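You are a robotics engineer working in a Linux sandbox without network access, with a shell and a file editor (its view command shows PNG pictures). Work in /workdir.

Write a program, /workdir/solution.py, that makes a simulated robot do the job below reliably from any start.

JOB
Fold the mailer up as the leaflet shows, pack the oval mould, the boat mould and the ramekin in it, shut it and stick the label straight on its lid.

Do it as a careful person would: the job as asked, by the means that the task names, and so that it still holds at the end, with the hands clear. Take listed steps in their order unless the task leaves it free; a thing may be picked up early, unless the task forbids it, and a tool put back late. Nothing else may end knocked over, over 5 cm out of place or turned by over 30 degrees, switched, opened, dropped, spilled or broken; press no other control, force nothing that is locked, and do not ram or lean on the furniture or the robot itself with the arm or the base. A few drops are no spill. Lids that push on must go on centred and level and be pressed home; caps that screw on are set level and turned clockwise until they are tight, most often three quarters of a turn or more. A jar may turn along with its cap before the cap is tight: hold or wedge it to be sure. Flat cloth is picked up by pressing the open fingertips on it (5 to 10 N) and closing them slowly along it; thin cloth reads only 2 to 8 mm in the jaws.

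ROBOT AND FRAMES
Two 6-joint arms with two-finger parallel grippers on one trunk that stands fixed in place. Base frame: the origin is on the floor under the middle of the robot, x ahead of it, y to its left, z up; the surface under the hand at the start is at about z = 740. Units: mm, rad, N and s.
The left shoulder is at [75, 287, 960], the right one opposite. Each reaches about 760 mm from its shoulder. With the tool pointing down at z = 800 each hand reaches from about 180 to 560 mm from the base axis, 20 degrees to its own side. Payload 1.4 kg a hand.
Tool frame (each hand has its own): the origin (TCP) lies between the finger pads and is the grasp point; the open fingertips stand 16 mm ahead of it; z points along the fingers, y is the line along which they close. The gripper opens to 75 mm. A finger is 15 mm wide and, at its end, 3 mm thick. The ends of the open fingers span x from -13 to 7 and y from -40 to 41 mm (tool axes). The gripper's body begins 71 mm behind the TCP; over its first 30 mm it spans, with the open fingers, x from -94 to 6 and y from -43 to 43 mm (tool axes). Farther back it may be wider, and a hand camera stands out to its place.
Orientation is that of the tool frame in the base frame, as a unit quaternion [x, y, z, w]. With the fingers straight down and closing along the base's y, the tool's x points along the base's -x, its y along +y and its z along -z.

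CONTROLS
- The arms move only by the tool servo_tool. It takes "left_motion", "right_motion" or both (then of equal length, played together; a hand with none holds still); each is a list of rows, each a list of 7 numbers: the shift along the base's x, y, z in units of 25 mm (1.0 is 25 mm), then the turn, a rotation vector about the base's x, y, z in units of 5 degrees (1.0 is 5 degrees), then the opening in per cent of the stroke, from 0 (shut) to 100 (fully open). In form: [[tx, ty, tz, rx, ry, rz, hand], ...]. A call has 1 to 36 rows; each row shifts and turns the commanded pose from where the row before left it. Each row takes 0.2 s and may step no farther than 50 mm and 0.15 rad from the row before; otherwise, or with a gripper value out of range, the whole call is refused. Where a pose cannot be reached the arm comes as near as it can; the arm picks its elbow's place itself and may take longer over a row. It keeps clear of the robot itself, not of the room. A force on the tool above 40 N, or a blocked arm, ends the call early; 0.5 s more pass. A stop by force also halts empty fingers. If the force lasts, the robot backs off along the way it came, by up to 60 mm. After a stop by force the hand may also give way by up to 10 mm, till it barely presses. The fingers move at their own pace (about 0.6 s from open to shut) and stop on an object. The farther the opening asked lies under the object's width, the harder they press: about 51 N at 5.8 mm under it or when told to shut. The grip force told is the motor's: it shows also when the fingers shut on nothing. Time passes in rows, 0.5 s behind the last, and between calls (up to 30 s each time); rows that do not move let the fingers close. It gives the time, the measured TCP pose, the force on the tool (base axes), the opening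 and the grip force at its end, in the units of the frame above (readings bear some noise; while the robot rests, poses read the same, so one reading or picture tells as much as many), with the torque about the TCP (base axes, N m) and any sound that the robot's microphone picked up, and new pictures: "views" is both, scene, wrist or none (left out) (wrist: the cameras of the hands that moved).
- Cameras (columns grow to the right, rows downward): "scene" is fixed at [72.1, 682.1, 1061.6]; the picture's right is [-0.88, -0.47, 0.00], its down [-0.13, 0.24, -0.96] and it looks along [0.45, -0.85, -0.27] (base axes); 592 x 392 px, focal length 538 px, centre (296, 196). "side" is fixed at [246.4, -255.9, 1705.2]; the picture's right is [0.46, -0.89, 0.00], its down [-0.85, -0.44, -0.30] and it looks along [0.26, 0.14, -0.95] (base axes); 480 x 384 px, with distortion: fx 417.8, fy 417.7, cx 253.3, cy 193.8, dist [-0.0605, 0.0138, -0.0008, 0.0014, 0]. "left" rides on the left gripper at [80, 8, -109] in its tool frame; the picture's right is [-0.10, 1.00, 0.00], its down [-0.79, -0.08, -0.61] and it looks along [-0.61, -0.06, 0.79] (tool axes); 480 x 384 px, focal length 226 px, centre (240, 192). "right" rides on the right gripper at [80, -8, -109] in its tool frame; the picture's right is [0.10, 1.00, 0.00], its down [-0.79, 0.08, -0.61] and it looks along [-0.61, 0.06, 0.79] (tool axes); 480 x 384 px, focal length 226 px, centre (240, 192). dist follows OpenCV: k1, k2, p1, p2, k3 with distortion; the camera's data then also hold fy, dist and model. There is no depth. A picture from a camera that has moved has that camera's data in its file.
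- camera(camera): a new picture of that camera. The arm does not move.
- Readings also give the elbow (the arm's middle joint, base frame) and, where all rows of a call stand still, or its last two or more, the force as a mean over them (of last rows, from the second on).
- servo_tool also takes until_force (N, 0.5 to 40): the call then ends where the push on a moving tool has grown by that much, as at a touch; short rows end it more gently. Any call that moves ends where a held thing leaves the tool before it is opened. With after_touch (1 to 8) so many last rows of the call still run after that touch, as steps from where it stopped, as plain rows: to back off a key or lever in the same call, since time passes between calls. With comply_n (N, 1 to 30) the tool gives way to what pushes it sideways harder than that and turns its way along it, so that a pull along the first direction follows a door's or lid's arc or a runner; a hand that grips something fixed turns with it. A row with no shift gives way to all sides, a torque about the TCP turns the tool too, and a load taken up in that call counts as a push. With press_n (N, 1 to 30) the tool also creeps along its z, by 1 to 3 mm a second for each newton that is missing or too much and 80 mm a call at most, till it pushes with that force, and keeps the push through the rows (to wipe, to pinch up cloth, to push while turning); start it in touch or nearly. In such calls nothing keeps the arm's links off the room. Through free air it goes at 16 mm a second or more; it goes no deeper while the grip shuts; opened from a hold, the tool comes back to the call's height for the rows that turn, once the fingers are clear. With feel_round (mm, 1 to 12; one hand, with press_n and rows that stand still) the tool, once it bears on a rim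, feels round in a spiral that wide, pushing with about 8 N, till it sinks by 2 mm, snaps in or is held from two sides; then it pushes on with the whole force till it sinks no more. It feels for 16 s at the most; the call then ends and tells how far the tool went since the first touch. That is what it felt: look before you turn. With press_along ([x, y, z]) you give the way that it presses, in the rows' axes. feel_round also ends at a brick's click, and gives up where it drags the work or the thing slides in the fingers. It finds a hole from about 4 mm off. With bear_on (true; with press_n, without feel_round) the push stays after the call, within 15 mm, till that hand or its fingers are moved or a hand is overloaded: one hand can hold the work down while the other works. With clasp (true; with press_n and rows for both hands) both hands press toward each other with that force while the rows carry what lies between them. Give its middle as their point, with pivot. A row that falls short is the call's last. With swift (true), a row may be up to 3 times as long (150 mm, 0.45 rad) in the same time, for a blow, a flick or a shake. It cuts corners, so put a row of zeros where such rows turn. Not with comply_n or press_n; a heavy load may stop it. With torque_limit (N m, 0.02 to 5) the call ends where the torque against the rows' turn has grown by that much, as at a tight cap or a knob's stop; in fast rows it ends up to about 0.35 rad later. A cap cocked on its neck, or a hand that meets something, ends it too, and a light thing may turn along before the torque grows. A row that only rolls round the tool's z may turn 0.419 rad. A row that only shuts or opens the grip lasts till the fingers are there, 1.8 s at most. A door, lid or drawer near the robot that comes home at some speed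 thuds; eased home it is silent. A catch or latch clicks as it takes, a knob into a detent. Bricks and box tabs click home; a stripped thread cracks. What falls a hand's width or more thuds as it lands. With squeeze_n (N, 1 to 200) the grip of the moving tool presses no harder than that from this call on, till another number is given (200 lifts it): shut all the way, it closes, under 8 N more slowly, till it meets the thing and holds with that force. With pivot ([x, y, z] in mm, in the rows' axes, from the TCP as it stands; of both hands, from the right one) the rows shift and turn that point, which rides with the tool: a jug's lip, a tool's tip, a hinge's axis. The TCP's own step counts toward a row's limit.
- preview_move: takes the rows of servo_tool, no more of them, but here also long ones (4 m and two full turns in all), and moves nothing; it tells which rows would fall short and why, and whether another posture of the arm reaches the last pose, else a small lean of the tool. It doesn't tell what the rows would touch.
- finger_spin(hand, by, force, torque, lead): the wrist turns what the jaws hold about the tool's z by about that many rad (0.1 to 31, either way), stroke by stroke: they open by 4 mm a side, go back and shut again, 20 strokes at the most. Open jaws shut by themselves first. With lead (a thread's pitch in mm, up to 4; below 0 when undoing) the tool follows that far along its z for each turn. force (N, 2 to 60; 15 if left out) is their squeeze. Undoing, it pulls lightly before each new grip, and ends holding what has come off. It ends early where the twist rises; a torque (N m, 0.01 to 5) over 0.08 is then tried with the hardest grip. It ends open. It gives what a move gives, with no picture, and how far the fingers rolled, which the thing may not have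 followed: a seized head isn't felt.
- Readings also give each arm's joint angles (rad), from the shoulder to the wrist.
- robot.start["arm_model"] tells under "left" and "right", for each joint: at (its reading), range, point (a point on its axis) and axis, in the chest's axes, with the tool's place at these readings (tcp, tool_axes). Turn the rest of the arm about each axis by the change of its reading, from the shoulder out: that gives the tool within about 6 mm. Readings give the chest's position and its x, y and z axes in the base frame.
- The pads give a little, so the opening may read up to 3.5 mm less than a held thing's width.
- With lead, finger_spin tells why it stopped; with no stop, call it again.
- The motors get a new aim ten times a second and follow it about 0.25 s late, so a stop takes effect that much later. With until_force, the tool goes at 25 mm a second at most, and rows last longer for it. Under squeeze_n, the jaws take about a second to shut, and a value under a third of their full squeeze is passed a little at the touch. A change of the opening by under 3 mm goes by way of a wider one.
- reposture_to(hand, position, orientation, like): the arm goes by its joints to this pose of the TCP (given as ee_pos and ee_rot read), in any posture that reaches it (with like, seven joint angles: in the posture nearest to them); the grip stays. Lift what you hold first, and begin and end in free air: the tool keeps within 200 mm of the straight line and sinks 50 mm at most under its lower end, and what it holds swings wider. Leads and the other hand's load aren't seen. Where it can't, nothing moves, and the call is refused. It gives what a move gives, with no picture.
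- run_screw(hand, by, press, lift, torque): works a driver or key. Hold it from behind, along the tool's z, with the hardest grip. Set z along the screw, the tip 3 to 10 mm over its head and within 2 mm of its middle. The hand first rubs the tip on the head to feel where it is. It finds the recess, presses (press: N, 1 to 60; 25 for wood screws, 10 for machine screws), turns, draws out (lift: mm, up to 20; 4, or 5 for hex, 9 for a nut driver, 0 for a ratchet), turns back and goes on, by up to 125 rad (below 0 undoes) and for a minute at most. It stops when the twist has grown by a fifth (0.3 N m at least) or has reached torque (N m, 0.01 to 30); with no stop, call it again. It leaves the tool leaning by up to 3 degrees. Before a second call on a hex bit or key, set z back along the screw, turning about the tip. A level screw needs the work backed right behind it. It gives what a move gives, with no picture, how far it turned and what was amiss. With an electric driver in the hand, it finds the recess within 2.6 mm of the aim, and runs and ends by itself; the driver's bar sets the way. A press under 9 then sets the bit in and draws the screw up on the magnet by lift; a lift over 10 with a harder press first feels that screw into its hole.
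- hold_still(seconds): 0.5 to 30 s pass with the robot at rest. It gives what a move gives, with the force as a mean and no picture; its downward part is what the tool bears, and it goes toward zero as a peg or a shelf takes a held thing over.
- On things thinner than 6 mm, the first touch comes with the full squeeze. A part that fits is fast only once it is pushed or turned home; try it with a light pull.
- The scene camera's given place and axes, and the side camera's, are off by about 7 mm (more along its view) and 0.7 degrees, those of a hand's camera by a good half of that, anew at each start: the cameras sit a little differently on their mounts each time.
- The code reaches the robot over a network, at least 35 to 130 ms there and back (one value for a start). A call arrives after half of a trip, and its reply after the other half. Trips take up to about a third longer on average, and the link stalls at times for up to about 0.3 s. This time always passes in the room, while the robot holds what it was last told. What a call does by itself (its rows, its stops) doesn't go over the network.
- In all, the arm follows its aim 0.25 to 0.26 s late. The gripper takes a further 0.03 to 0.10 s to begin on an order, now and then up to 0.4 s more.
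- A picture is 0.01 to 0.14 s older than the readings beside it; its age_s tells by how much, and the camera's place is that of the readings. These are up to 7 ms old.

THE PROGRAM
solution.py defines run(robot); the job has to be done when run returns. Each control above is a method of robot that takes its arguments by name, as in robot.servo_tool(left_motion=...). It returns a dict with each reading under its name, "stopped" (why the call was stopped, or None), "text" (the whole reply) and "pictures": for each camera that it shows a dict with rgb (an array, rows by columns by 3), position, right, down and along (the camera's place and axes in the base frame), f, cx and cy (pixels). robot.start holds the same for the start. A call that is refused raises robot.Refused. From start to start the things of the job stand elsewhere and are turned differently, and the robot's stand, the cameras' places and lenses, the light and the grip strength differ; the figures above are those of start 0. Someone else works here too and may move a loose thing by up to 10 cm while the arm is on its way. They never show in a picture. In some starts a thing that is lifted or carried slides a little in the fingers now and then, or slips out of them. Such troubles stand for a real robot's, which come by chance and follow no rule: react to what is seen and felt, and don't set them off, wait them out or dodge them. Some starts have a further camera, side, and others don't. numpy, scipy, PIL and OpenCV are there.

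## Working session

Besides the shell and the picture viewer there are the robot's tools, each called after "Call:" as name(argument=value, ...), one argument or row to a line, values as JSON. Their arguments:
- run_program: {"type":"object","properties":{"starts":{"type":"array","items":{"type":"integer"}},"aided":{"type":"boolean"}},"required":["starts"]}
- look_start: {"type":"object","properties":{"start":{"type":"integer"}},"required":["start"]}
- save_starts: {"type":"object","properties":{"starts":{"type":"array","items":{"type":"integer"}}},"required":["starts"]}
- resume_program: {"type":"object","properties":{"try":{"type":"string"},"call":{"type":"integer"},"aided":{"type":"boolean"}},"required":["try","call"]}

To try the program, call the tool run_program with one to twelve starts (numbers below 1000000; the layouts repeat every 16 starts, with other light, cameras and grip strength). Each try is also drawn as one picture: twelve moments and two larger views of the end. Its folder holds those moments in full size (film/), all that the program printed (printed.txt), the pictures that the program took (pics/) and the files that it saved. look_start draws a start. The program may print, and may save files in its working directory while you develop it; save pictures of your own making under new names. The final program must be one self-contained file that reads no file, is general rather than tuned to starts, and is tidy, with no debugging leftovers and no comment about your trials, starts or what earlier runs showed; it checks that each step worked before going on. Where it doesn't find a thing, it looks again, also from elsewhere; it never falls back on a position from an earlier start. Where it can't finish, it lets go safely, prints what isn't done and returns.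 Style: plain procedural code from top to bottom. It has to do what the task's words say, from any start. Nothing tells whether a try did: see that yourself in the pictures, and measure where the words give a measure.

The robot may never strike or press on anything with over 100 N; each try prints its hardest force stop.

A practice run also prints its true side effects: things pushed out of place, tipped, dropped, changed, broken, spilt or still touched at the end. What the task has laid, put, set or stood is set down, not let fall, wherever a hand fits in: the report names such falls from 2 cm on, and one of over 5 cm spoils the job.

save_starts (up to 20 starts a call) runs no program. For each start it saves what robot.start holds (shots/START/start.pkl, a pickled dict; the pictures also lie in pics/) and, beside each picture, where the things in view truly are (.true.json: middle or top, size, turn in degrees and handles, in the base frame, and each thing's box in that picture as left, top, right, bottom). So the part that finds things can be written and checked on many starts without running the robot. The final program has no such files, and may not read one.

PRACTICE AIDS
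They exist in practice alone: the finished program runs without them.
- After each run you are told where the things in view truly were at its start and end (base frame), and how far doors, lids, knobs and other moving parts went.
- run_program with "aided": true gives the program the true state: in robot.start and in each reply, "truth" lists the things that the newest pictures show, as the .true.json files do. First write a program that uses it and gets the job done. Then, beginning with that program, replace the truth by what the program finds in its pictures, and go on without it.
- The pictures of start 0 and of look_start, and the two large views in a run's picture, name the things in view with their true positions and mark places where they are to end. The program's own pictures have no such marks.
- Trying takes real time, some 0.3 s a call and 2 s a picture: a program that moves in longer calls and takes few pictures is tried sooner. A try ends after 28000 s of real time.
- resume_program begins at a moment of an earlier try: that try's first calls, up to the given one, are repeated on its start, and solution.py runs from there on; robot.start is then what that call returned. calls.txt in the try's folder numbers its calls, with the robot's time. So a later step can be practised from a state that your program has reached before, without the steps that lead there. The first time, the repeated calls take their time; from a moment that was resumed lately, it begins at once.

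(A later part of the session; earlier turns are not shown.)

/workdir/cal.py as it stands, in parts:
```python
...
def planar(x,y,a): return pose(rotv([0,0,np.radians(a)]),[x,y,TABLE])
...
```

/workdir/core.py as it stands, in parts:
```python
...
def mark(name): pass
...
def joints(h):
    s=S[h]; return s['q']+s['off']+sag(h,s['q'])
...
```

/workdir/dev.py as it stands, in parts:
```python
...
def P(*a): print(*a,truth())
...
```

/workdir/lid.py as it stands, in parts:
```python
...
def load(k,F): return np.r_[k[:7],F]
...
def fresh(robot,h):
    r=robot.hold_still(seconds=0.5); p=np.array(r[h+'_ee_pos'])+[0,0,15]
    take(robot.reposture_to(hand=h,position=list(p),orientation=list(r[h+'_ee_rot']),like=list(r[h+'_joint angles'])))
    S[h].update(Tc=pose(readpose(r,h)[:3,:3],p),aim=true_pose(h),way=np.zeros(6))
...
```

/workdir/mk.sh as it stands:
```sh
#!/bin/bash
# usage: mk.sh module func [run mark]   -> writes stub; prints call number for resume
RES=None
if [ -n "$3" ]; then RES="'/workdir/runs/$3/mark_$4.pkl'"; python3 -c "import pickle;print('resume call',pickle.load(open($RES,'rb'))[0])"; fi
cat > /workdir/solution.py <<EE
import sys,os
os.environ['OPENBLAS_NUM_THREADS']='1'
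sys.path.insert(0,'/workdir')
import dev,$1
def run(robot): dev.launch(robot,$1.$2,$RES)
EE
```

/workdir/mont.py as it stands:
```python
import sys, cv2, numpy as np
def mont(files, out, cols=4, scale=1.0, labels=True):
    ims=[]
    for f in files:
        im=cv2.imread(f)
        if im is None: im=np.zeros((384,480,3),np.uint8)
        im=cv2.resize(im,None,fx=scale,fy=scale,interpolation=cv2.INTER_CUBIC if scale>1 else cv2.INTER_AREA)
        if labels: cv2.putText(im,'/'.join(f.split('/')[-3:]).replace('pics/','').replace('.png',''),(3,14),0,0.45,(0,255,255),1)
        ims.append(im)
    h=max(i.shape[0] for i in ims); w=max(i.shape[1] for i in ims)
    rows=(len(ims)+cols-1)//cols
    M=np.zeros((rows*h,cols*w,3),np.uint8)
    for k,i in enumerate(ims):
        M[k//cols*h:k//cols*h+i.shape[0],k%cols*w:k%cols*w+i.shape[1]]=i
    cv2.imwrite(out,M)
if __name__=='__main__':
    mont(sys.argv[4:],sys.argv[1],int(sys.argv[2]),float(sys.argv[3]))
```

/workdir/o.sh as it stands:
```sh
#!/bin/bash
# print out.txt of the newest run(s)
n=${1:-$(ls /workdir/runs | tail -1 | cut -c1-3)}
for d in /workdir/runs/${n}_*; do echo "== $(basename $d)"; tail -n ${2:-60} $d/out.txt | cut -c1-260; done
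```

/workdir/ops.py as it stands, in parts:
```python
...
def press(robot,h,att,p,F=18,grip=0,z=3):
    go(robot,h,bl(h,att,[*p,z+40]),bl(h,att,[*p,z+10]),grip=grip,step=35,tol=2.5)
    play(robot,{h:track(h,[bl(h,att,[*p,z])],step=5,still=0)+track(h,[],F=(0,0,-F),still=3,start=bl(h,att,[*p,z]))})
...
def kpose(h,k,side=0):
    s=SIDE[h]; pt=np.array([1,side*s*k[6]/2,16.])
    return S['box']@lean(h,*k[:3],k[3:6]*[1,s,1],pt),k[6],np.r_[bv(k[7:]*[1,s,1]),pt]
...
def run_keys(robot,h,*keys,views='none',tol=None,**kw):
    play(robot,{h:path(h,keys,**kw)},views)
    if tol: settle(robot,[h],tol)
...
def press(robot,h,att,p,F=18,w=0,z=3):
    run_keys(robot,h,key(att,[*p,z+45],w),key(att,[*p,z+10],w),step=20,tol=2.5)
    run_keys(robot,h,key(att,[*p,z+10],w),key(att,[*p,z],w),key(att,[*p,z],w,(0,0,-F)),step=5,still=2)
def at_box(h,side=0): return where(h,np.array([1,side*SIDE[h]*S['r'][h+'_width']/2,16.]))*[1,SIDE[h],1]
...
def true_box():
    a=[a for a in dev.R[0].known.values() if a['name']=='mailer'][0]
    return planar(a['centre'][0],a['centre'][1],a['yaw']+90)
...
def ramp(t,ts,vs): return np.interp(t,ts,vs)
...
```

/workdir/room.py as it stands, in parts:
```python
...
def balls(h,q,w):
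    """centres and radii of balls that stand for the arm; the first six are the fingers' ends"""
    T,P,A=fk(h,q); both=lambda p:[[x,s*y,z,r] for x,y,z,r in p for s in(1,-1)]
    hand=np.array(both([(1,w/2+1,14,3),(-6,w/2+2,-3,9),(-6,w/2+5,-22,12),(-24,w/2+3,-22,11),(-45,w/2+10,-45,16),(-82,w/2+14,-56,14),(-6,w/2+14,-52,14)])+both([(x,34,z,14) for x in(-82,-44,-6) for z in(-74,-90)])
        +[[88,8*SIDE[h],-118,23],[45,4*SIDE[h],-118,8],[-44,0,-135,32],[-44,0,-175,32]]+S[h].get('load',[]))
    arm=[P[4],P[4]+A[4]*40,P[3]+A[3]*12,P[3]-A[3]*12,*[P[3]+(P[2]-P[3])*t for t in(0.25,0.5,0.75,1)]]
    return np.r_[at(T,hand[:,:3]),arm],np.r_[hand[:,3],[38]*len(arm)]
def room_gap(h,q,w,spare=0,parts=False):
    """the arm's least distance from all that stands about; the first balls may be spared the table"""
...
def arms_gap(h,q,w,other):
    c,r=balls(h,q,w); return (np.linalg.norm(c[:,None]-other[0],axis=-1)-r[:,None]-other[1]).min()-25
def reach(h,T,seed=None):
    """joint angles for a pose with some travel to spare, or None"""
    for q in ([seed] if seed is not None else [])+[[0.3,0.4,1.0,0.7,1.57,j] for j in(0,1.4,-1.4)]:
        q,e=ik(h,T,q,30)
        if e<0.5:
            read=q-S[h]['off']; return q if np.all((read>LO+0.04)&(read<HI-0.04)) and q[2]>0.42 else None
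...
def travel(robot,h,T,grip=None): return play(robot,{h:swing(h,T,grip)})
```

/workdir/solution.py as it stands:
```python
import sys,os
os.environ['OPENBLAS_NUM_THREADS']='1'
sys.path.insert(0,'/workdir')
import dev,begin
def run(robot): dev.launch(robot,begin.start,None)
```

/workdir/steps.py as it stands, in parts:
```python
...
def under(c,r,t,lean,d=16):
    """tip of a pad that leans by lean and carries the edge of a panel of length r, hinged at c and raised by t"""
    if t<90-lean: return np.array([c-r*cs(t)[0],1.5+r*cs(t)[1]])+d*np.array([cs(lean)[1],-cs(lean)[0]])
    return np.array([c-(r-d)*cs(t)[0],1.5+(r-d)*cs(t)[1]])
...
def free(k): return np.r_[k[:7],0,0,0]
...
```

```bash
cd /workdir && cat pack.py
```

```text
from lid import *
from room import *
SEATS={'oval':(R,0,42.5,[(36,1,0)]),'boat':(L,0,-52,[(36,1,0)]),'ramekin':(L,19.5,-9.7,[(15,-1,0),(25,-1,0)])}
SLANTS=[(back,side,along) for back in(5,22,36,-12) for side in(1,-1) for along in(0,45,-45,90)]
def thing(n): return [a for a in dev.R[0].known.values() if n in a['name']][0]
def snap(robot,tag,name,cams):
    ims=[robot.camera(camera=c)['pictures'][c]['rgb'][:384,:480] for c in cams]
    cv2.imwrite(f's{dev.R[0].n:03d}_{name}_{tag}.png',np.hstack(ims)[...,::-1]); a=thing(name); b=true_box()
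    print(name,tag,at(inv(b),a['centre']),'yaw',round((a['yaw']+180-heading(b))%180-90),'tilt',a['tilt'],a['foot_top_z'],'box',b[:2,3],round(heading(b),1),A('lid','front'),S['r'][cams[0]+'_width'])
def turned(a): return pose(rotv([0,0,np.radians(a)]),[0,0,0])
def raised(T,z): return shifted(T,[0,0,z])
def grasp(h,name,back,side,along):
    """the tool's pose in the frame of a mould whose wall it pinches, so many degrees along the rim from the middle of a side"""
    a,b,height=MOULDS[name]; c,s=cs(along); k=side*SIDE[h]; slope,inset=(5,1.5) if a==b else (15,3)
    return shifted(turned(-k*np.degrees(np.arctan2(b*s,a*c)))@lean(h,back,side*slope,0,[0,0,height/2-1]),[(a-inset)*s,k*(b-inset)*c,0])
PINCH=28
def ease(h,T):
    """how much room the arm has for a grasp, less a little for a wrist that is turned far"""
    room=margin(h,[raised(T,z) for z in(0,25,55,90)],PINCH)
    return room if room<0 else min(room,14)-abs(reach(h,T)[5])**3
def holds(h,name,B,slants):
    """the ways to take a mould, best first: their ease, the mould's frame and the grasp"""
    ways=[(B@turned(a),grasp(h,name,*slant),slant[2]) for slant in slants if name=='oval' or not slant[2] for a in range(0,360,45 if name=='ramekin' else 180)]
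    return sorted(((ease(h,B@G)-abs(along)/20,B,G) for B,G,along in ways),key=lambda c:-c[0])
def swept(P,poses): return np.min([blank_gap((P[...,:2]-B[:2,3])@B[:2,:2]) for B in poses],0)
def parking(h,name,ways,poses):
    """a way to hold the mould, and a bare place off the blank's way where it can be put down and taken up again"""
    packer=SEATS[name][0]; x,y=np.moveaxis((GRID-S['table'][:2,3])@S['table'][:2,:2],-1,0)
    room=np.min([x-25,805-y,swept(GRID,poses),S['bare']+8,box_gap((GRID-S['label'][:2,3])@S['label'][:2,:2],[33,0],[72,60])-25]+[np.linalg.norm(GRID-B[:2,3],axis=-1)-MOULDS[n][0]-8 for n,B in S['moulds'].items() if n!=name],0); places=[]
    P=GRID[::4,::4][room[::4,::4]>15]; cost=np.linalg.norm(P-S['moulds'][name][:2,3],axis=1)+np.maximum(np.linalg.norm(P-[60,300*SIDE[packer]],axis=1)-450,0)
    for a in range(-90,91,30):
        least=on_grid(room,P[:,None]+at(turned(a),mould_points(name)[:72:6])[:,:2]).min(1)
        places+=[(c-8*min(g,22),*p,a) for c,g,p in zip(cost,least,P) if g>3]
    tried=[(0,0,0)]
    for _,*p in sorted(places):
        if np.abs(np.subtract(tried,p)).max(1).min()<min(20+len(tried)/5,29): continue
        tried.append(p); B=planar(*p)
        if len(tried)>500: break
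        if max(ease(packer,B@grasp(packer,name,*slant)) for slant in SEATS[name][3])<7: continue
        for way in ways:
            if ease(h,B@way[2])>7: return *way[1:],B
    raise RuntimeError('no place for the '+name)
def best(ways): return [w for w in ways[:6] if w[0]>min(ways[0][0]-2,8)]
def spy(robot,h,name):
    """look for a mould from above where it was last seen, then from farther off"""
    last=S['moulds'][name][:3,3]; az=np.degrees(np.arctan2(last[1]-300*SIDE[h],last[0]-60)); S['wanted']=None
    for dist,most in((260,130),(340,300)):
        poses=[gaze(h,az+da,tilt,0,last,dist) for tilt in(5,20,-8,35) for da in(0,-30,30)]
        for T in sorted(poses,key=lambda T:-min(margin(h,[T],75),25))[:2]:
            travel(robot,h,T,75); share,B=find_mould(look(robot,h),name,last,most); print('spy',share)
            if share>0.5: S['moulds'][name]=B; S['wanted']=name; return B
    raise RuntimeError(name+' not found')
def pick(robot,h,name,B,G):
    """take hold of a mould; tells whether it is in the fingers"""
    travel(robot,h,raised(B@G,90),PINCH)
    for d in(35,0):
        seen,share=fit_mould(tinted(look(robot,h)),name,B,(14,9,5,3,2)); print('pick',d,round(share,2),(inv(B)@seen)[:2,3],round(heading(inv(B)@seen)))
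        if share<0.4 or np.linalg.norm((seen-B)[:3,3])>(20 if d else 9): go(robot,h,raised(B@G,90)); return False
        B=S['moulds'][name]=shifted(B,(seen-B)[:3,3]) if name=='ramekin' or reach(h,seen@G) is None else seen
        go(robot,h,raised(B@G,d),step=12,tol=1.5)
    snap(robot,'at',name,[h]); a,b=MOULDS[name][:2]
    jaw(robot,h,0); S[h]['load']=[[*at(inv(G),[x,y,10]),12] for x in(12-a,a-12) for y in(12-b,b-12)]
    go(robot,h,raised(B@G,35),step=10); snap(robot,'up',name,[h])
    return holding(robot,h,name)
def holding(robot,h,name):
    """tells whether the mould is still held; if not, the hand opens and rises"""
    w=S['r'][h+'_width']
    
    if 1<w<8: return True
    S['moulds'][name]=planar(*tip(h)[:2],0); release(robot,h,PINCH); return False
def release(robot,h,w):
    jaw(robot,h,w); S[h]['load']=[]; go(robot,h,raised(S[h]['aim'],20),raised(S[h]['aim'],70),step=12)
def park(robot,h,name,poses):
    """put a mould aside, where the blank will not come and where it is easily taken up"""
    B,G,place=parking(h,name,best(holds(h,name,S['moulds'][name],SLANTS)),poses); print('park',place[:2,3],heading(place))
    if not pick(robot,h,name,B,G): return
    travel(robot,h,raised(place@G,35))
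    if not holding(robot,h,name): return
    go(robot,h,raised(place@G,8),step=10,tol=2); go(robot,h,place@G,step=4,learn=False)
    release(robot,h,PINCH); S['moulds'][name]=place; snap(robot,'parked',name,[h])
def seat_pose(h,name):
    _,x,y,_=SEATS[name]; s=SIDE[h]; B=S['box']@shifted(np.eye(4),[x,y,THICK])
    if name=='ramekin': return B@turned(-90*s)
    Rm=rotv([np.radians(10)*s,0,0]); foot=np.array([0,-s*(MOULDS[name][1]-5),0])
    return B@pose(Rm,foot-Rm@foot)
def stow(robot,h,name,G):
    """carry the held mould over the side wall and set it on the box's floor"""
    s=SIDE[h]; over=lambda z,y=0:shifted(seat_pose(h,name)@G,bv([0,y,z])); beside=s*150-SEATS[name][2]
    travel(robot,h,over(72,beside))
    if not holding(robot,h,name): return False
    go(robot,h,over(72,s*12),step=20); snap(robot,'over',name,[h,'scene'])
    go(robot,h,over(30,s*3),step=10,tol=1.5); go(robot,h,over(6),step=6,tol=1); go(robot,h,over(0),step=3,learn=False); snap(robot,'down',name,[h,'scene'])
    release(robot,h,16); snap(robot,'off',name,[h,'side'])
    go(robot,h,over(80,s*12),over(80,beside+s*60),step=25); return True
def pack_one(robot,name):
    h=SEATS[name][0]
    for _ in range(6):
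        score,B,G=holds(h,name,spy(robot,h,name),SEATS[name][3])[0]; print('seen',at(inv(S['G']),B[:3,3]),thing(name)['centre'],'ease',score)
        if score<4: park(robot,h,name,[S['box']])
        elif pick(robot,h,name,B,G) and stow(robot,h,name,G): del S['moulds'][name]; mark(name); return
    raise RuntimeError(name+' not packed')
def run(robot):
    robot.camera(camera='side'); fresh(robot,L); sync(); carry(robot,R,planar(412,10,0)); ungrip(robot,R); robot.camera(camera='side'); sync()
    S['table']=S['G']@planar(354,-434,0); S['standing']=True; S['label']=S['G']@raised(planar(524,-355,-90),75); S['bare']=((GRID-S['table'][:2,3])@S['table'][:2,:2]).min(-1)
    S['moulds']={n:planar(*p,0) for n,p in dict(oval=(450,-374),boat=(470,304),ramekin=(577,300)).items()}
    go(robot,R,raised(S[R]['aim'],40)); travel(robot,L,tool(-20,20,0,[380,250,860])); mark('ready')
    for name in SEATS: pack_one(robot,name)
```

```bash
cd /workdir && cat > pre.py <<'EE'
from begin import *
def liftkey(t,N,steep):
    """the fingertip that carries the blank's front edge, raised by t about the back crease: by friction at first, then from below"""
    back=ramp(t,[10,28],[steep,18]); x,z=under(51.5,160,t,back,ramp(t,[0,8,30,60],[2,3,17,24])); c,s=cs(t); N=ramp(t,[8,30],[N,1.2]); up=ramp(t,[8,30],[1.2,0.6])
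    return key((back,ramp(t,[10,40],[12,20]),90),[x,24,z],ramp(t,[15,45],[75,30]),(N*c+up*s,0,up*c-N*s*ramp(t,[8,30],[1,0])))
def heldkey(t,w):
    c,s=cs(t); return key((18,20,90),[39.8-103*c,24,33+103*s],w)
def prefold(robot,N=5):
    steep=np.clip((S['box'][0,3]-318)/1.8,4,18); k=free(liftkey(0,N,steep)); a=(5,35,90); log=lambda n:P(n,at_box(L,-1),S['r']['left_ft_force'],W())
    travel(robot,L,kpose(L,mv(k,-3,0,70),-1)[0],75); travel(robot,R,kpose(R,key(a,[85,-24,60]))[0],0)
    press(robot,R,a,[85,-24],24); print('steep',steep,'gap',room_gap(L,reach(L,kpose(L,mv(k,-7),-1)[0]),75,6,True))
    run_keys(robot,L,mv(k,-3,0,70),mv(k,-7,0,8),side=-1,step=15,tol=1.5); log('above')
    run_keys(robot,L,mv(k,-7,0,8),load(mv(k,-7),(0,0,-4)),side=-1,step=4); log('down')
    run_keys(robot,L,load(mv(k,-7),(0,0,-4)),load(k,(N+1,0,-3)),side=-1,step=2,still=2); log('touch')
    for ts in((0,1,2,4),(4,6,8),(8,12,16),(16,20,25,30)):
        run_keys(robot,L,*[liftkey(t,N,steep) for t in ts],side=-1,step=5); log(liftkey(ts[-1],N,steep)[3:6])
    run_keys(robot,L,*[liftkey(t,N,steep) for t in np.linspace(30,62,7)],heldkey(66,25),side=-1,step=10); log('arc')
    run_keys(robot,L,heldkey(66,25),heldkey(66,10),heldkey(66,0),side=-1,still=3); P('pinch',at_box(L,-1),S['r']['left_width'],arms_gap(L,joints(L),0,balls(R,joints(R),0)))
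    run_keys(robot,R,key(a,[85,-24,15]),key((5,40,90),[100,90,70]),key((5,40,90),[60,150,130]),step=20); P('free')
    run_keys(robot,L,*[mv(heldkey(t,0),(t-66)/66*25) for t in np.linspace(66,0,8)],side=-1,step=12); P('down',at_box(L,-1))
def t(robot):
    fresh(robot,L); fresh(robot,R); robot.camera(camera='scene'); print('err',(inv(S['box'])@S['G']@true_box())[:2,3]); prefold(robot); robot.camera(camera='scene'); P(W()); mark('pre')
EE
./mk.sh pre t 089_start8 straight
```

```text
resume call 96
```

Call:
resume_program(
  try="089_start8",
  call=96,
  aided=true,
)

```text
start 8: the program ran to its end; ended at 187 s after 25 calls; force stops 0; side effects: none; picture: runs/090_start8/film.png
truly, at the start (base frame, mm): mailer middle [275.0, -117.0, 741.0], turned -90.0 degrees; oval mould middle [281.0, -426.0, 749.0], turned -66.0 degrees; mailer inside top [279.0, -117.0, 743.0], turned -90.0 degrees; boat mould middle [511.0, 170.0, 748.0], turned 128.0 degrees; ramekin middle [419.0, 116.0, 751.0], turned -2.0 degrees; label middle [448.0, -364.0, 815.0], turned -71.0 degrees; plain silver cup middle [268.0, 375.0, 753.0], turned -141.0 degrees; fluted gold cup middle [344.0, 375.0, 753.0], turned -141.0 degrees; plain silver cup middle [268.0, 450.0, 753.0], turned -154.0 degrees; mailer right wall top middle [276.0, -267.0, 741.0], turned to -0.0 degrees (shut 90.0, open 0.0); fluted gold cup middle [344.0, 450.0, 753.0], turned -154.0 degrees; mailer right outer wall middle [276.0, -234.0, 741.0], turned to -0.0 degrees (shut 90.0, open 0.0); mailer right inner wall middle [276.0, -298.0, 741.0], turned to -0.0 degrees (shut 90.0, open 0.0); plain silver cup middle [268.0, 300.0, 753.0], turned -128.0 degrees; mailer right back ear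 middle [355.0, -224.0, 741.0], turned to 0.0 degrees (shut 90.0, open 0.0); fluted gold cup middle [344.0, 300.0, 753.0], turned -128.0 degrees
truly, at the end (base frame, mm): mailer middle [318.0, -49.0, 742.0], turned -91.0 degrees; oval mould middle [281.0, -426.0, 749.0], turned -66.0 degrees; mailer inside top [322.0, -49.0, 743.0], turned -91.0 degrees; boat mould middle [511.0, 170.0, 748.0], turned 128.0 degrees; ramekin middle [414.0, 219.0, 751.0], turned -61.0 degrees; label middle [448.0, -364.0, 815.0], turned -71.0 degrees; mailer front wall middle [238.0, -48.0, 742.0], turned to 0.1 degrees (shut 90.0, open 0.0); mailer left front ear middle [240.0, 59.0, 742.0], turned to 0.0 degrees (shut 90.0, open 0.0); mailer left outer wall middle [319.0, 68.0, 742.0], turned to 0.0 degrees (shut 90.0, open 0.0); mailer right back ear middle [396.0, -158.0, 742.0], turned to 0.1 degrees (shut 90.0, open 0.0); mailer right wall top middle [316.0, -199.0, 742.0], turned to 0.5 degrees (shut 90.0, open 0.0); mailer left wall top middle [319.0, 101.0, 742.0], turned to 0.3 degrees (shut 90.0, open 0.0); mailer right inner wall middle [316.0, -231.0, 742.0], turned to -0.0 degrees (shut 90.0, open 0.0); mailer right outer wall middle [316.0, -167.0, 742.0], turned to -0.0 degrees (shut 90.0, open 0.0); mailer right front ear middle [237.0, -156.0, 742.0], turned to 0.1 degrees (shut 90.0, open 0.0); mailer left inner wall middle [320.0, 132.0, 742.0], turned to -0.0 degrees (shut 90.0, open 0.0)
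truly, parts that move: mailer right wall top turns from 90 (shut) to 0 (open) degrees: -0 at the start, -0 to 0.6 on the way, 0.5 at the end; mailer right outer wall turns from 90 (shut) to 0 (open) degrees: -0 at the start, -0 to -0 on the way, -0 at the end; mailer right inner wall turns from 90 (shut) to 0 (open) degrees: -0 at the start, -0 to -0 on the way, -0 at the end; mailer right back ear turns from 90 (shut) to 0 (open) degrees: 0 at the start, 0 to 0.1 on the way, 0.1 at the end; mailer right front ear turns from 90 (shut) to 0 (open) degrees: -0 at the start, -0 to 0.1 on the way, 0.1 at the end; mailer left inner wall turns from 90 (shut) to 0 (open) degrees: -0 at the start, -0 to -0 on the way, -0 at the end; mailer left wall top turns from 90 (shut) to 0 (open) degrees: -0 at the start, -0 to 0.3 on the way, 0.3 at the end; mailer back wall turns from 90 (shut) to 0 (open) degrees: -0 at the start, -0 to -0 on the way, 0 at the end
```

```bash
cd /workdir && ./o.sh "" 100 | grep -v "swing\|spy\|creep" | cut -c1-190
```

```text
== 090_start8
101 err [ 0.8 -0.2]
105 steep 4.0 gap {'stand': 3, 'wall': 448, 'table': 31, 'leaflet': 288, 'neighbour': 153, 'ramekin': 188, 'boat': 234, 'oval': 298, 'feeder': 244}
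106 NOTE left hand out of reach, approached as far as the arm can row 1 (row 1: the arm would meet the other arm; short by 15.0 mm and 0.052 rad)
110 above [-115.6   24.5   63.4] [1.7, -1.4, 3.1] front=0.1 back=-0.0 lid=0.1  @[321.0, -47.0, 742.0] -1 t0
111 down [-117.8   31.9   46.4] [1.3, -0.3, 2.8] front=0.1 back=-0.0 lid=0.1  @[321.0, -47.0, 742.0] -1 t0
112 NOTE left hand out of reach, approached as far as the arm can row 2 (row 2: the arm would meet the other arm; short by 18.0 mm and 0.035 rad)
112 touch [-113.1   32.7   44.5] [-3.5, 3.9, 0.1] front=0.1 back=-0.0 lid=0.1  @[321.0, -47.0, 742.0] -1 t0
113 NOTE left hand out of reach, approached as far as the arm can row 2 (row 2: the arm would meet the other arm; short by 30.0 mm and 0.07 rad)
113 [-107.9   24.    10.2] [-111.1   28.1   46.2] [-2.6, 2.2, -2.0] front=0.1 back=-0.0 lid=0.1  @[321.0, -47.0, 742.0] -1 t0
114 [-106.7   24.    20.8] [-110.    26.2   48.1] [-1.7, 2.4, -1.9] front=0.1 back=-0.0 lid=0.1  @[321.0, -47.0, 742.0] -1 t0
115 [-101.1   24.    37.6] [-120.7   33.    54.2] [4.2, -5.5, -0.8] front=0.1 back=-0.0 lid=0.1  @[321.0, -47.0, 742.0] -1 t0
116 [-81.8  24.   65.3] [-114.5   33.9   82.3] [2.4, -4.1, -0.3] front=0.1 back=-0.0 lid=0.1  @[321.0, -47.0, 742.0] -1 t0
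117 arc [-41.8  39.8 127.8] [-4.2, 4.3, -1.1] front=0.1 back=-0.0 lid=0.1  @[321.0, -47.0, 742.0] -1 t0
118 NOTE left hand out of reach, approached as far as the arm can row 2 (row 2: the arm would meet the other arm; short by 14.0 mm and 0.017 rad)
118 pinch [-39.1  38.8 125.5] 24.4 -12.518347547762488  @[321.0, -47.0, 742.0] -1 t0
119 free  @[318.0, -49.0, 742.0] -1 t0
120 NOTE left hand out of reach, approached as far as the arm can row 12 (row 12: the arm would meet the robot's body; short by 6.0 mm and 0.0 rad)
120 down [-97.4  43.9  53.3]  @[318.0, -49.0, 742.0] -1 t0
121 front=0.1 back~0.0 lid~0.1  @[318.0, -49.0, 742.0] -1 t0
121 MARK pre
121 MARK end
121 END real 36 cpu 2 sim None
```

```bash
cd /workdir && cat > t5.py <<'EE'
import pickle,core
from pre import *
n,s=pickle.load(open('runs/089_start8/mark_straight.pkl','rb')); S.update(s)
print(S['box'][:2,3],S['table'][:2,3],np.degrees(S[L]['off']),np.degrees(S[R]['off']))
def gap(kl,kr,w=75):
    ql=reach(L,kpose(L,kl,-1)[0]); qr=reach(R,kpose(R,kr)[0])
    if ql is None or qr is None: return None
    c,r=balls(L,ql,w); c2,r2=balls(R,qr,0); d=np.linalg.norm(c[:,None]-c2,axis=-1)-r[:,None]-r2; i,j=np.unravel_index(d.argmin(),d.shape)
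    return round(d.min()-25),i,j,c[i].round(),c2[j].round(),room_gap(L,ql,w,6,True)['stand']
for kr in (key((5,35,90),[85,-24,3]),key((5,35,90),[85,30,3]),key((0,40,45),[85,-24,3]),key((-10,40,90),[85,-24,3]),key((-15,35,90),[95,-24,3]),key((0,45,0),[85,-24,3]),key((-10,35,90),[85,24,3])):
    print(kr[:6])
    for t in(0,16,40,62): print('   ',t,gap(liftkey(t,5,4),kr,liftkey(t,5,4)[6]))
EE
python3 t5.py; grep -n "rot\|pos" runs/090_start8/calls.txt | head -3; python3 mont.py pics/o.png 2 0.9 runs/090_start8/film/*0[4-7]*.png 2>/dev/null; ls runs/090_start8/film
```

```text
[318.1 -45.9] [ 201.7 -534.2] [ 1.  -0.7  1.2 -1.7  1.8  2.1] [ 0.  -1.4  1.7 -1.1 -0.1  1. ]
[  5.  35.  90.  85. -24.   3.]
    0 (17, np.int64(31), np.int64(32), array([253., -61., 938.]), array([354., -98., 985.]), 10)
    16 (-2, np.int64(10), np.int64(31), array([289., -85., 879.]), array([ 356., -111.,  901.]), 10)
    40 (21, np.int64(10), np.int64(31), array([272., -74., 933.]), array([ 356., -111.,  901.]), 46)
    62 (-27, np.int64(14), np.int64(32), array([313., -69., 983.]), array([354., -98., 985.]), 105)
[ 5. 35. 90. 85. 30.  3.]
    0 (15, np.int64(10), np.int64(18), array([292., -88., 833.]), array([360., -91., 839.]), 10)
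    16 (15, np.int64(8), np.int64(14), array([289., -52., 859.]), array([358., -60., 861.]), 10)
    40 (35, np.int64(2), np.int64(14), array([285., -21., 857.]), array([358., -60., 861.]), 46)
    62 (6, np.int64(0), np.int64(14), array([331., -21., 871.]), array([358., -60., 861.]), 105)
[  0.  40.  45.  85. -24.   3.]
    0 (33, np.int64(10), np.int64(26), array([292., -88., 833.]), array([ 345., -160.,  802.]), 10)
    16 (43, np.int64(8), np.int64(24), array([289., -52., 859.]), array([384., -69., 843.]), 10)
    40 (60, np.int64(0), np.int64(22), array([290., -21., 840.]), array([384., -59., 831.]), 46)
    62 (24, np.int64(10), np.int64(32), array([313., -75., 965.]), array([ 404., -118.,  972.]), 105)
[-10.  40.  90.  85. -24.   3.]
    0 (39, np.int64(10), np.int64(22), array([292., -88., 833.]), array([382., -76., 821.]), 10)
    16 (39, np.int64(10), np.int64(31), array([289., -85., 879.]), array([ 397., -125.,  899.]), 10)
    40 (58, np.int64(2), np.int64(18), array([285., -21., 857.]), array([387., -47., 845.]), 46)
    62 (18, np.int64(0), np.int64(14), array([331., -21., 871.]), array([391., -18., 869.]), 105)
[-15.  35.  90.  95. -24.   3.]
    0 (57, np.int64(10), np.int64(22), array([292., -88., 833.]), array([400., -69., 827.]), 10)
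    16 (61, np.int64(10), np.int64(31), array([289., -85., 879.]), array([ 422., -111.,  908.]), 10)
    40 (69, np.int64(31), np.int64(36), array([ 230.,  -32., 1027.]), array([ 309., -170., 1088.]), 46)
    62 (33, np.int64(14), np.int64(34), array([313., -69., 983.]), array([ 403., -121., 1020.]), 105)
[  0.  45.   0.  85. -24.   3.]
    0 (-20, np.int64(10), np.int64(26), array([292., -88., 833.]), array([ 315., -122.,  832.]), 10)
    16 (3, np.int64(10), np.int64(26), array([289., -85., 879.]), array([ 315., -122.,  832.]), 10)
    40 (50, np.int64(6), np.int64(26), array([278., -32., 881.]), array([ 315., -122.,  832.]), 46)
    62 (49, np.int64(10), np.int64(34), array([313., -75., 965.]), array([ 383., -177.,  989.]), 105)
[-10.  35.  90.  85.  24.   3.]
    0 (42, np.int64(10), np.int64(22), array([292., -88., 833.]), array([ 382., -117.,  825.]), 10)
    16 (47, np.int64(8), np.int64(14), array([289., -52., 859.]), array([391., -55., 868.]), 10)
    40 (63, np.int64(2), np.int64(14), array([285., -21., 857.]), array([391., -55., 868.]), 46)
    62 (26, np.int64(0), np.int64(14), array([331., -21., 871.]), array([391., -55., 868.]), 105)
98:98 148.5 s reposture_to
100:100 150.4 s reposture_to
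00_0s.png
01_20s.png
02_30s.png
03_48s.png
04_68s.png
05_85s.png
06_97s.png
07_116s.png
08_130s.png
09_150s.png
10_170s.png
11_187s.png
```

```bash
cd /workdir && cat >> t5.py <<'EE'
print('---')
S['table']=planar(200,-600,0); del S['label']; S['moulds']={}
for h in HANDS: S[h]['off']=np.zeros(6)
for x,y in((326,-45),(326,0),(376,-45),(376,0),(400,-45),(400,0),(407,12)):
    S['box']=planar(x,y,0); st=np.clip((x-318)/1.8,4,18); out=[]
    for a in((-15,35,90),(-10,40,90),(-5,40,90),(-10,45,60),(0,40,45),(-10,45,45),(0,50,60),(5,50,60)):
        g=[gap(liftkey(t,5,st),key(a,[92,-24,3]),liftkey(t,5,st)[6]) for t in(0,16,40,66)]
        out.append(None if None in g else min(a[0] for a in g))
    print(x,y,out)
EE
python3 t5.py | sed -n '/---/,$p'
```

```text
---
326 -45 [20, 15, 5, 34, 20, 41, 21, 11]
326 0 [21, 16, 3, 37, 20, 43, 22, 14]
376 -45 [9, 9, 3, 28, 14, 31, 22, 10]
376 0 [14, 13, 4, 30, 18, 37, 22, 12]
400 -45 [1, 6, 0, 25, 11, 24, 20, 10]
400 0 [None, 9, 4, 27, 15, 34, 21, 11]
407 12 [None, 8, 4, 27, 15, 35, 22, 12]
```

```bash
cd /workdir && cat > t5.py <<'EE'
import pickle,core
from pre import *
n,s=pickle.load(open('runs/089_start8/mark_straight.pkl','rb')); S.update(s)
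S['table']=planar(200,-600,0); del S['label']; S['moulds']={}
for h in HANDS: S[h]['off']=np.zeros(6)
def gap(kl,kr,w=75):
    ql=reach(L,kpose(L,kl,-1)[0]); qr=reach(R,kpose(R,kr)[0])
    if ql is None or qr is None: return None
    return round(arms_gap(L,ql,w,balls(R,qr,0)))
for a in((-10,45,60),(-10,45,45),(-10,40,60),(-15,40,60),(-15,45,70),(-12,42,60),(-15,35,50),(-20,35,45)):
    out=[]
    for x,y in((326,-45),(326,0),(376,-45),(400,-45),(400,0),(407,12)):
        S['box']=planar(x,y,0); st=np.clip((x-318)/1.8,4,18)
        g=[gap(liftkey(t,5,st),key(a,[92,-24,3]),liftkey(t,5,st)[6]) for t in(0,16,40,66)]
        out.append(None if None in g else min(g))
    S['box']=planar(376,-20,0); c,r=balls(R,reach(R,kpose(R,key(a,[92,-24,3]))[0]),0); p=at(inv(S['box']),c)
    print(a,out,'plane',(((p[:32,0]-51.5)*cs(68)[1]+p[:32,2]*cs(68)[0])-r[:32]).min().round(),'table',(p[6:,2]-r[6:]).min().round())
EE
python3 t5.py
```

```text
(-10, 45, 60) [34, 37, 28, 25, 27, 27] plane 8.0 table 23.0
(-10, 45, 45) [41, 43, 31, 24, 34, 35] plane -1.0 table 26.0
(-10, 40, 60) [29, 31, 22, 15, 20, None] plane 15.0 table 31.0
(-15, 40, 60) [33, 39, 19, 10, None, None] plane 22.0 table 29.0
(-15, 45, 70) [38, 39, 28, 21, 29, None] plane 21.0 table 19.0
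(-12, 42, 60) [35, 37, 24, 17, 25, None] plane 15.0 table 30.0
(-15, 35, 50) [27, 32, 11, None, None, None] plane 23.0 table 27.0Traceback (most recent call last):
  File "/workdir/t5.py", line 16, in <module>
    S['box']=planar(376,-20,0); c,r=balls(R,reach(R,kpose(R,key(a,[92,-24,3]))[0]),0); p=at(inv(S['box']),c)
                                    ~~~~~^^^^^^^^^^^^^^^^^^^^^^^^^^^^^^^^^^^^^^^^^^^^
  File "/workdir/room.py", line 6, in balls
    T,P,A=fk(h,q); both=lambda p:[[x,s*y,z,r] for x,y,z,r in p for s in(1,-1)]
          ~~^^^^^
  File "/workdir/kin.py", line 22, in fk
    r=rotv(A[j]*(q[j]-Q0[j])); t=t+R@(P[j]-r@P[j]); R=R@r
                 ~^^^
TypeError: 'NoneType' object is not subscriptable
```

```bash
cd /workdir && sed -i 's/a=(5,35,90); log/a=(-10,45,60); log/; s/\[85,-24/[92,-24/g' pre.py && ./mk.sh pre t 089_start8 straight
```

```text
resume call 96
```

Call:
resume_program(
  try="089_start8",
  call=96,
  aided=true,
)

```text
start 8: the program ran to its end; ended at 188 s after 22 calls; force stops 0; side effects: none; picture: runs/091_start8/film.png
truly, at the start (base frame, mm): mailer middle [275.0, -117.0, 741.0], turned -90.0 degrees; oval mould middle [281.0, -426.0, 749.0], turned -66.0 degrees; mailer inside top [279.0, -117.0, 743.0], turned -90.0 degrees; boat mould middle [511.0, 170.0, 748.0], turned 128.0 degrees; ramekin middle [419.0, 116.0, 751.0], turned -2.0 degrees; label middle [448.0, -364.0, 815.0], turned -71.0 degrees; plain silver cup middle [268.0, 375.0, 753.0], turned -141.0 degrees; fluted gold cup middle [344.0, 375.0, 753.0], turned -141.0 degrees; plain silver cup middle [268.0, 450.0, 753.0], turned -154.0 degrees; mailer right wall top middle [276.0, -267.0, 741.0], turned to -0.0 degrees (shut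 90.0, open 0.0); fluted gold cup middle [344.0, 450.0, 753.0], turned -154.0 degrees; mailer right outer wall middle [276.0, -234.0, 741.0], turned to -0.0 degrees (shut 90.0, open 0.0); mailer right inner wall middle [276.0, -298.0, 741.0], turned to -0.0 degrees (shut 90.0, open 0.0); plain silver cup middle [268.0, 300.0, 753.0], turned -128.0 degrees; mailer right back ear middle [355.0, -224.0, 741.0], turned to 0.0 degrees (shut 90.0, open 0.0); fluted gold cup middle [344.0, 300.0, 753.0], turned -128.0 degrees
truly, at the end (base frame, mm): mailer middle [320.0, -47.0, 742.0], turned -91.0 degrees; oval mould middle [281.0, -426.0, 749.0], turned -66.0 degrees; mailer inside top [324.0, -47.0, 743.0], turned -91.0 degrees; boat mould middle [511.0, 170.0, 748.0], turned 128.0 degrees; ramekin middle [414.0, 219.0, 751.0], turned -61.0 degrees; label middle [448.0, -364.0, 815.0], turned -71.0 degrees; mailer front wall middle [240.0, -46.0, 742.0], turned to 0.3 degrees (shut 90.0, open 0.0); mailer left front ear middle [243.0, 61.0, 742.0], turned to 0.0 degrees (shut 90.0, open 0.0); mailer left outer wall middle [322.0, 70.0, 742.0], turned to 0.4 degrees (shut 90.0, open 0.0); mailer right front ear middle [240.0, -154.0, 742.0], turned to 0.1 degrees (shut 90.0, open 0.0); mailer right back ear middle [398.0, -156.0, 742.0], turned to 0.1 degrees (shut 90.0, open 0.0); mailer right wall top middle [318.0, -197.0, 742.0], turned to 0.5 degrees (shut 90.0, open 0.0); mailer right inner wall middle [318.0, -229.0, 742.0], turned to -0.0 degrees (shut 90.0, open 0.0); mailer right outer wall middle [319.0, -165.0, 742.0], turned to 0.3 degrees (shut 90.0, open 0.0); mailer left wall top middle [322.0, 103.0, 742.0], turned to 0.3 degrees (shut 90.0, open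 0.0); mailer back wall middle [401.0, -48.0, 741.0], turned to 0.1 degrees (shut 90.0, open 0.0)
truly, parts that move: mailer right wall top turns from 90 (shut) to 0 (open) degrees: -0 at the start, -0 to 0.6 on the way, 0.5 at the end; mailer right outer wall turns from 90 (shut) to 0 (open) degrees: -0 at the start, -0 to 0.3 on the way, 0.3 at the end; mailer right inner wall turns from 90 (shut) to 0 (open) degrees: -0 at the start, -0 to -0 on the way, -0 at the end; mailer right back ear turns from 90 (shut) to 0 (open) degrees: 0 at the start, 0 to 0.1 on the way, 0.1 at the end; mailer left outer wall turns from 90 (shut) to 0 (open) degrees: -0 at the start, -0 to 0.8 on the way, 0.4 at the end; mailer left wall top turns from 90 (shut) to 0 (open) degrees: 0.3 at the start, 0.3 to 0.3 on the way, 0.3 at the end; mailer left front ear turns from 90 (shut) to 0 (open) degrees: 0 at the start, 0 to 0 on the way, 0 at the end; mailer left back ear turns from 90 (shut) to 0 (open) degrees: 0 at the start, 0 to 0.2 on the way, 0.2 at the end
```

```bash
cd /workdir && ./o.sh "" 100 | grep -v "swing\|spy\|creep" | cut -c1-190
```

```text
== 091_start8
101 err [ 0.8 -0.2]
106 steep 4.0 gap {'stand': 3, 'wall': 448, 'table': 31, 'leaflet': 288, 'neighbour': 153, 'ramekin': 188, 'boat': 234, 'oval': 298, 'feeder': 244}
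107 above [-115.1   24.4    7.1] [0.4, -0.3, 1.9] front=0.1 back=-0.0 lid=0.1  @[320.0, -47.0, 742.0] -1 t0
108 down [-115.1   25.9    2.8] [-0.1, 1.1, 10.4] front=0.1 back=-0.0 lid=0.1  @[320.0, -47.0, 742.0] -1 t0
109 touch [-105.3   27.2    2.4] [-8.7, 5.4, 6.4] front=0.1 back=-0.0 lid=0.1  @[320.0, -47.0, 742.0] -1 t0
110 [-107.9   24.    10.2] [-105.    26.6    7.9] [-3.4, 0.9, -4.3] front=0.1 back=1.7 lid=0.1 back=2 @[320.0, -47.0, 743.0] -1 t2
111 [-106.7   24.    20.8] [-104.4   27.2   19.5] [-3.9, 0.9, -4.6] front=1.5 back=5.4 lid=0.1 back=5 @[321.0, -47.0, 746.0] -1 t5
112 [-101.1   24.    37.6] [-101.    27.9   36.8] [-0.4, -5.1, -3.2] front=3.7 back=10.6 lid=0.2 back=11 front=4 @[321.0, -47.0, 751.0] -1 t11
113 [-81.8  24.   65.3] [-71.2  20.   70.4] [3.5, -4.6, -1.1] front=0.3 back=0.2 lid=0.2 back=0 front=0 @[320.0, -47.0, 742.0] -1 t0
114 arc [ -3.7  23.6 125.9] [-4.0, 4.5, -0.7] front~0.3 back=0.2 lid=0.2  @[320.0, -47.0, 742.0] -1 t0
115 pinch [ -1.5  24.4 127.5] 0.0 44.567125487270914  @[320.0, -47.0, 742.0] -1 t0
116 free  @[320.0, -47.0, 742.0] -1 t0
117 NOTE left hand out of reach, approached as far as the arm can row 15 (row 15: the arm would meet the robot's body; short by 7.0 mm and 0.017 rad)
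117 down [-82.8  19.3  42. ]  @[320.0, -47.0, 742.0] -1 t0
118 front=0.3 back=0.1 lid~0.2  @[320.0, -47.0, 742.0] -1 t0
118 MARK pre
118 MARK end
118 END real 43 cpu 2 sim None
```

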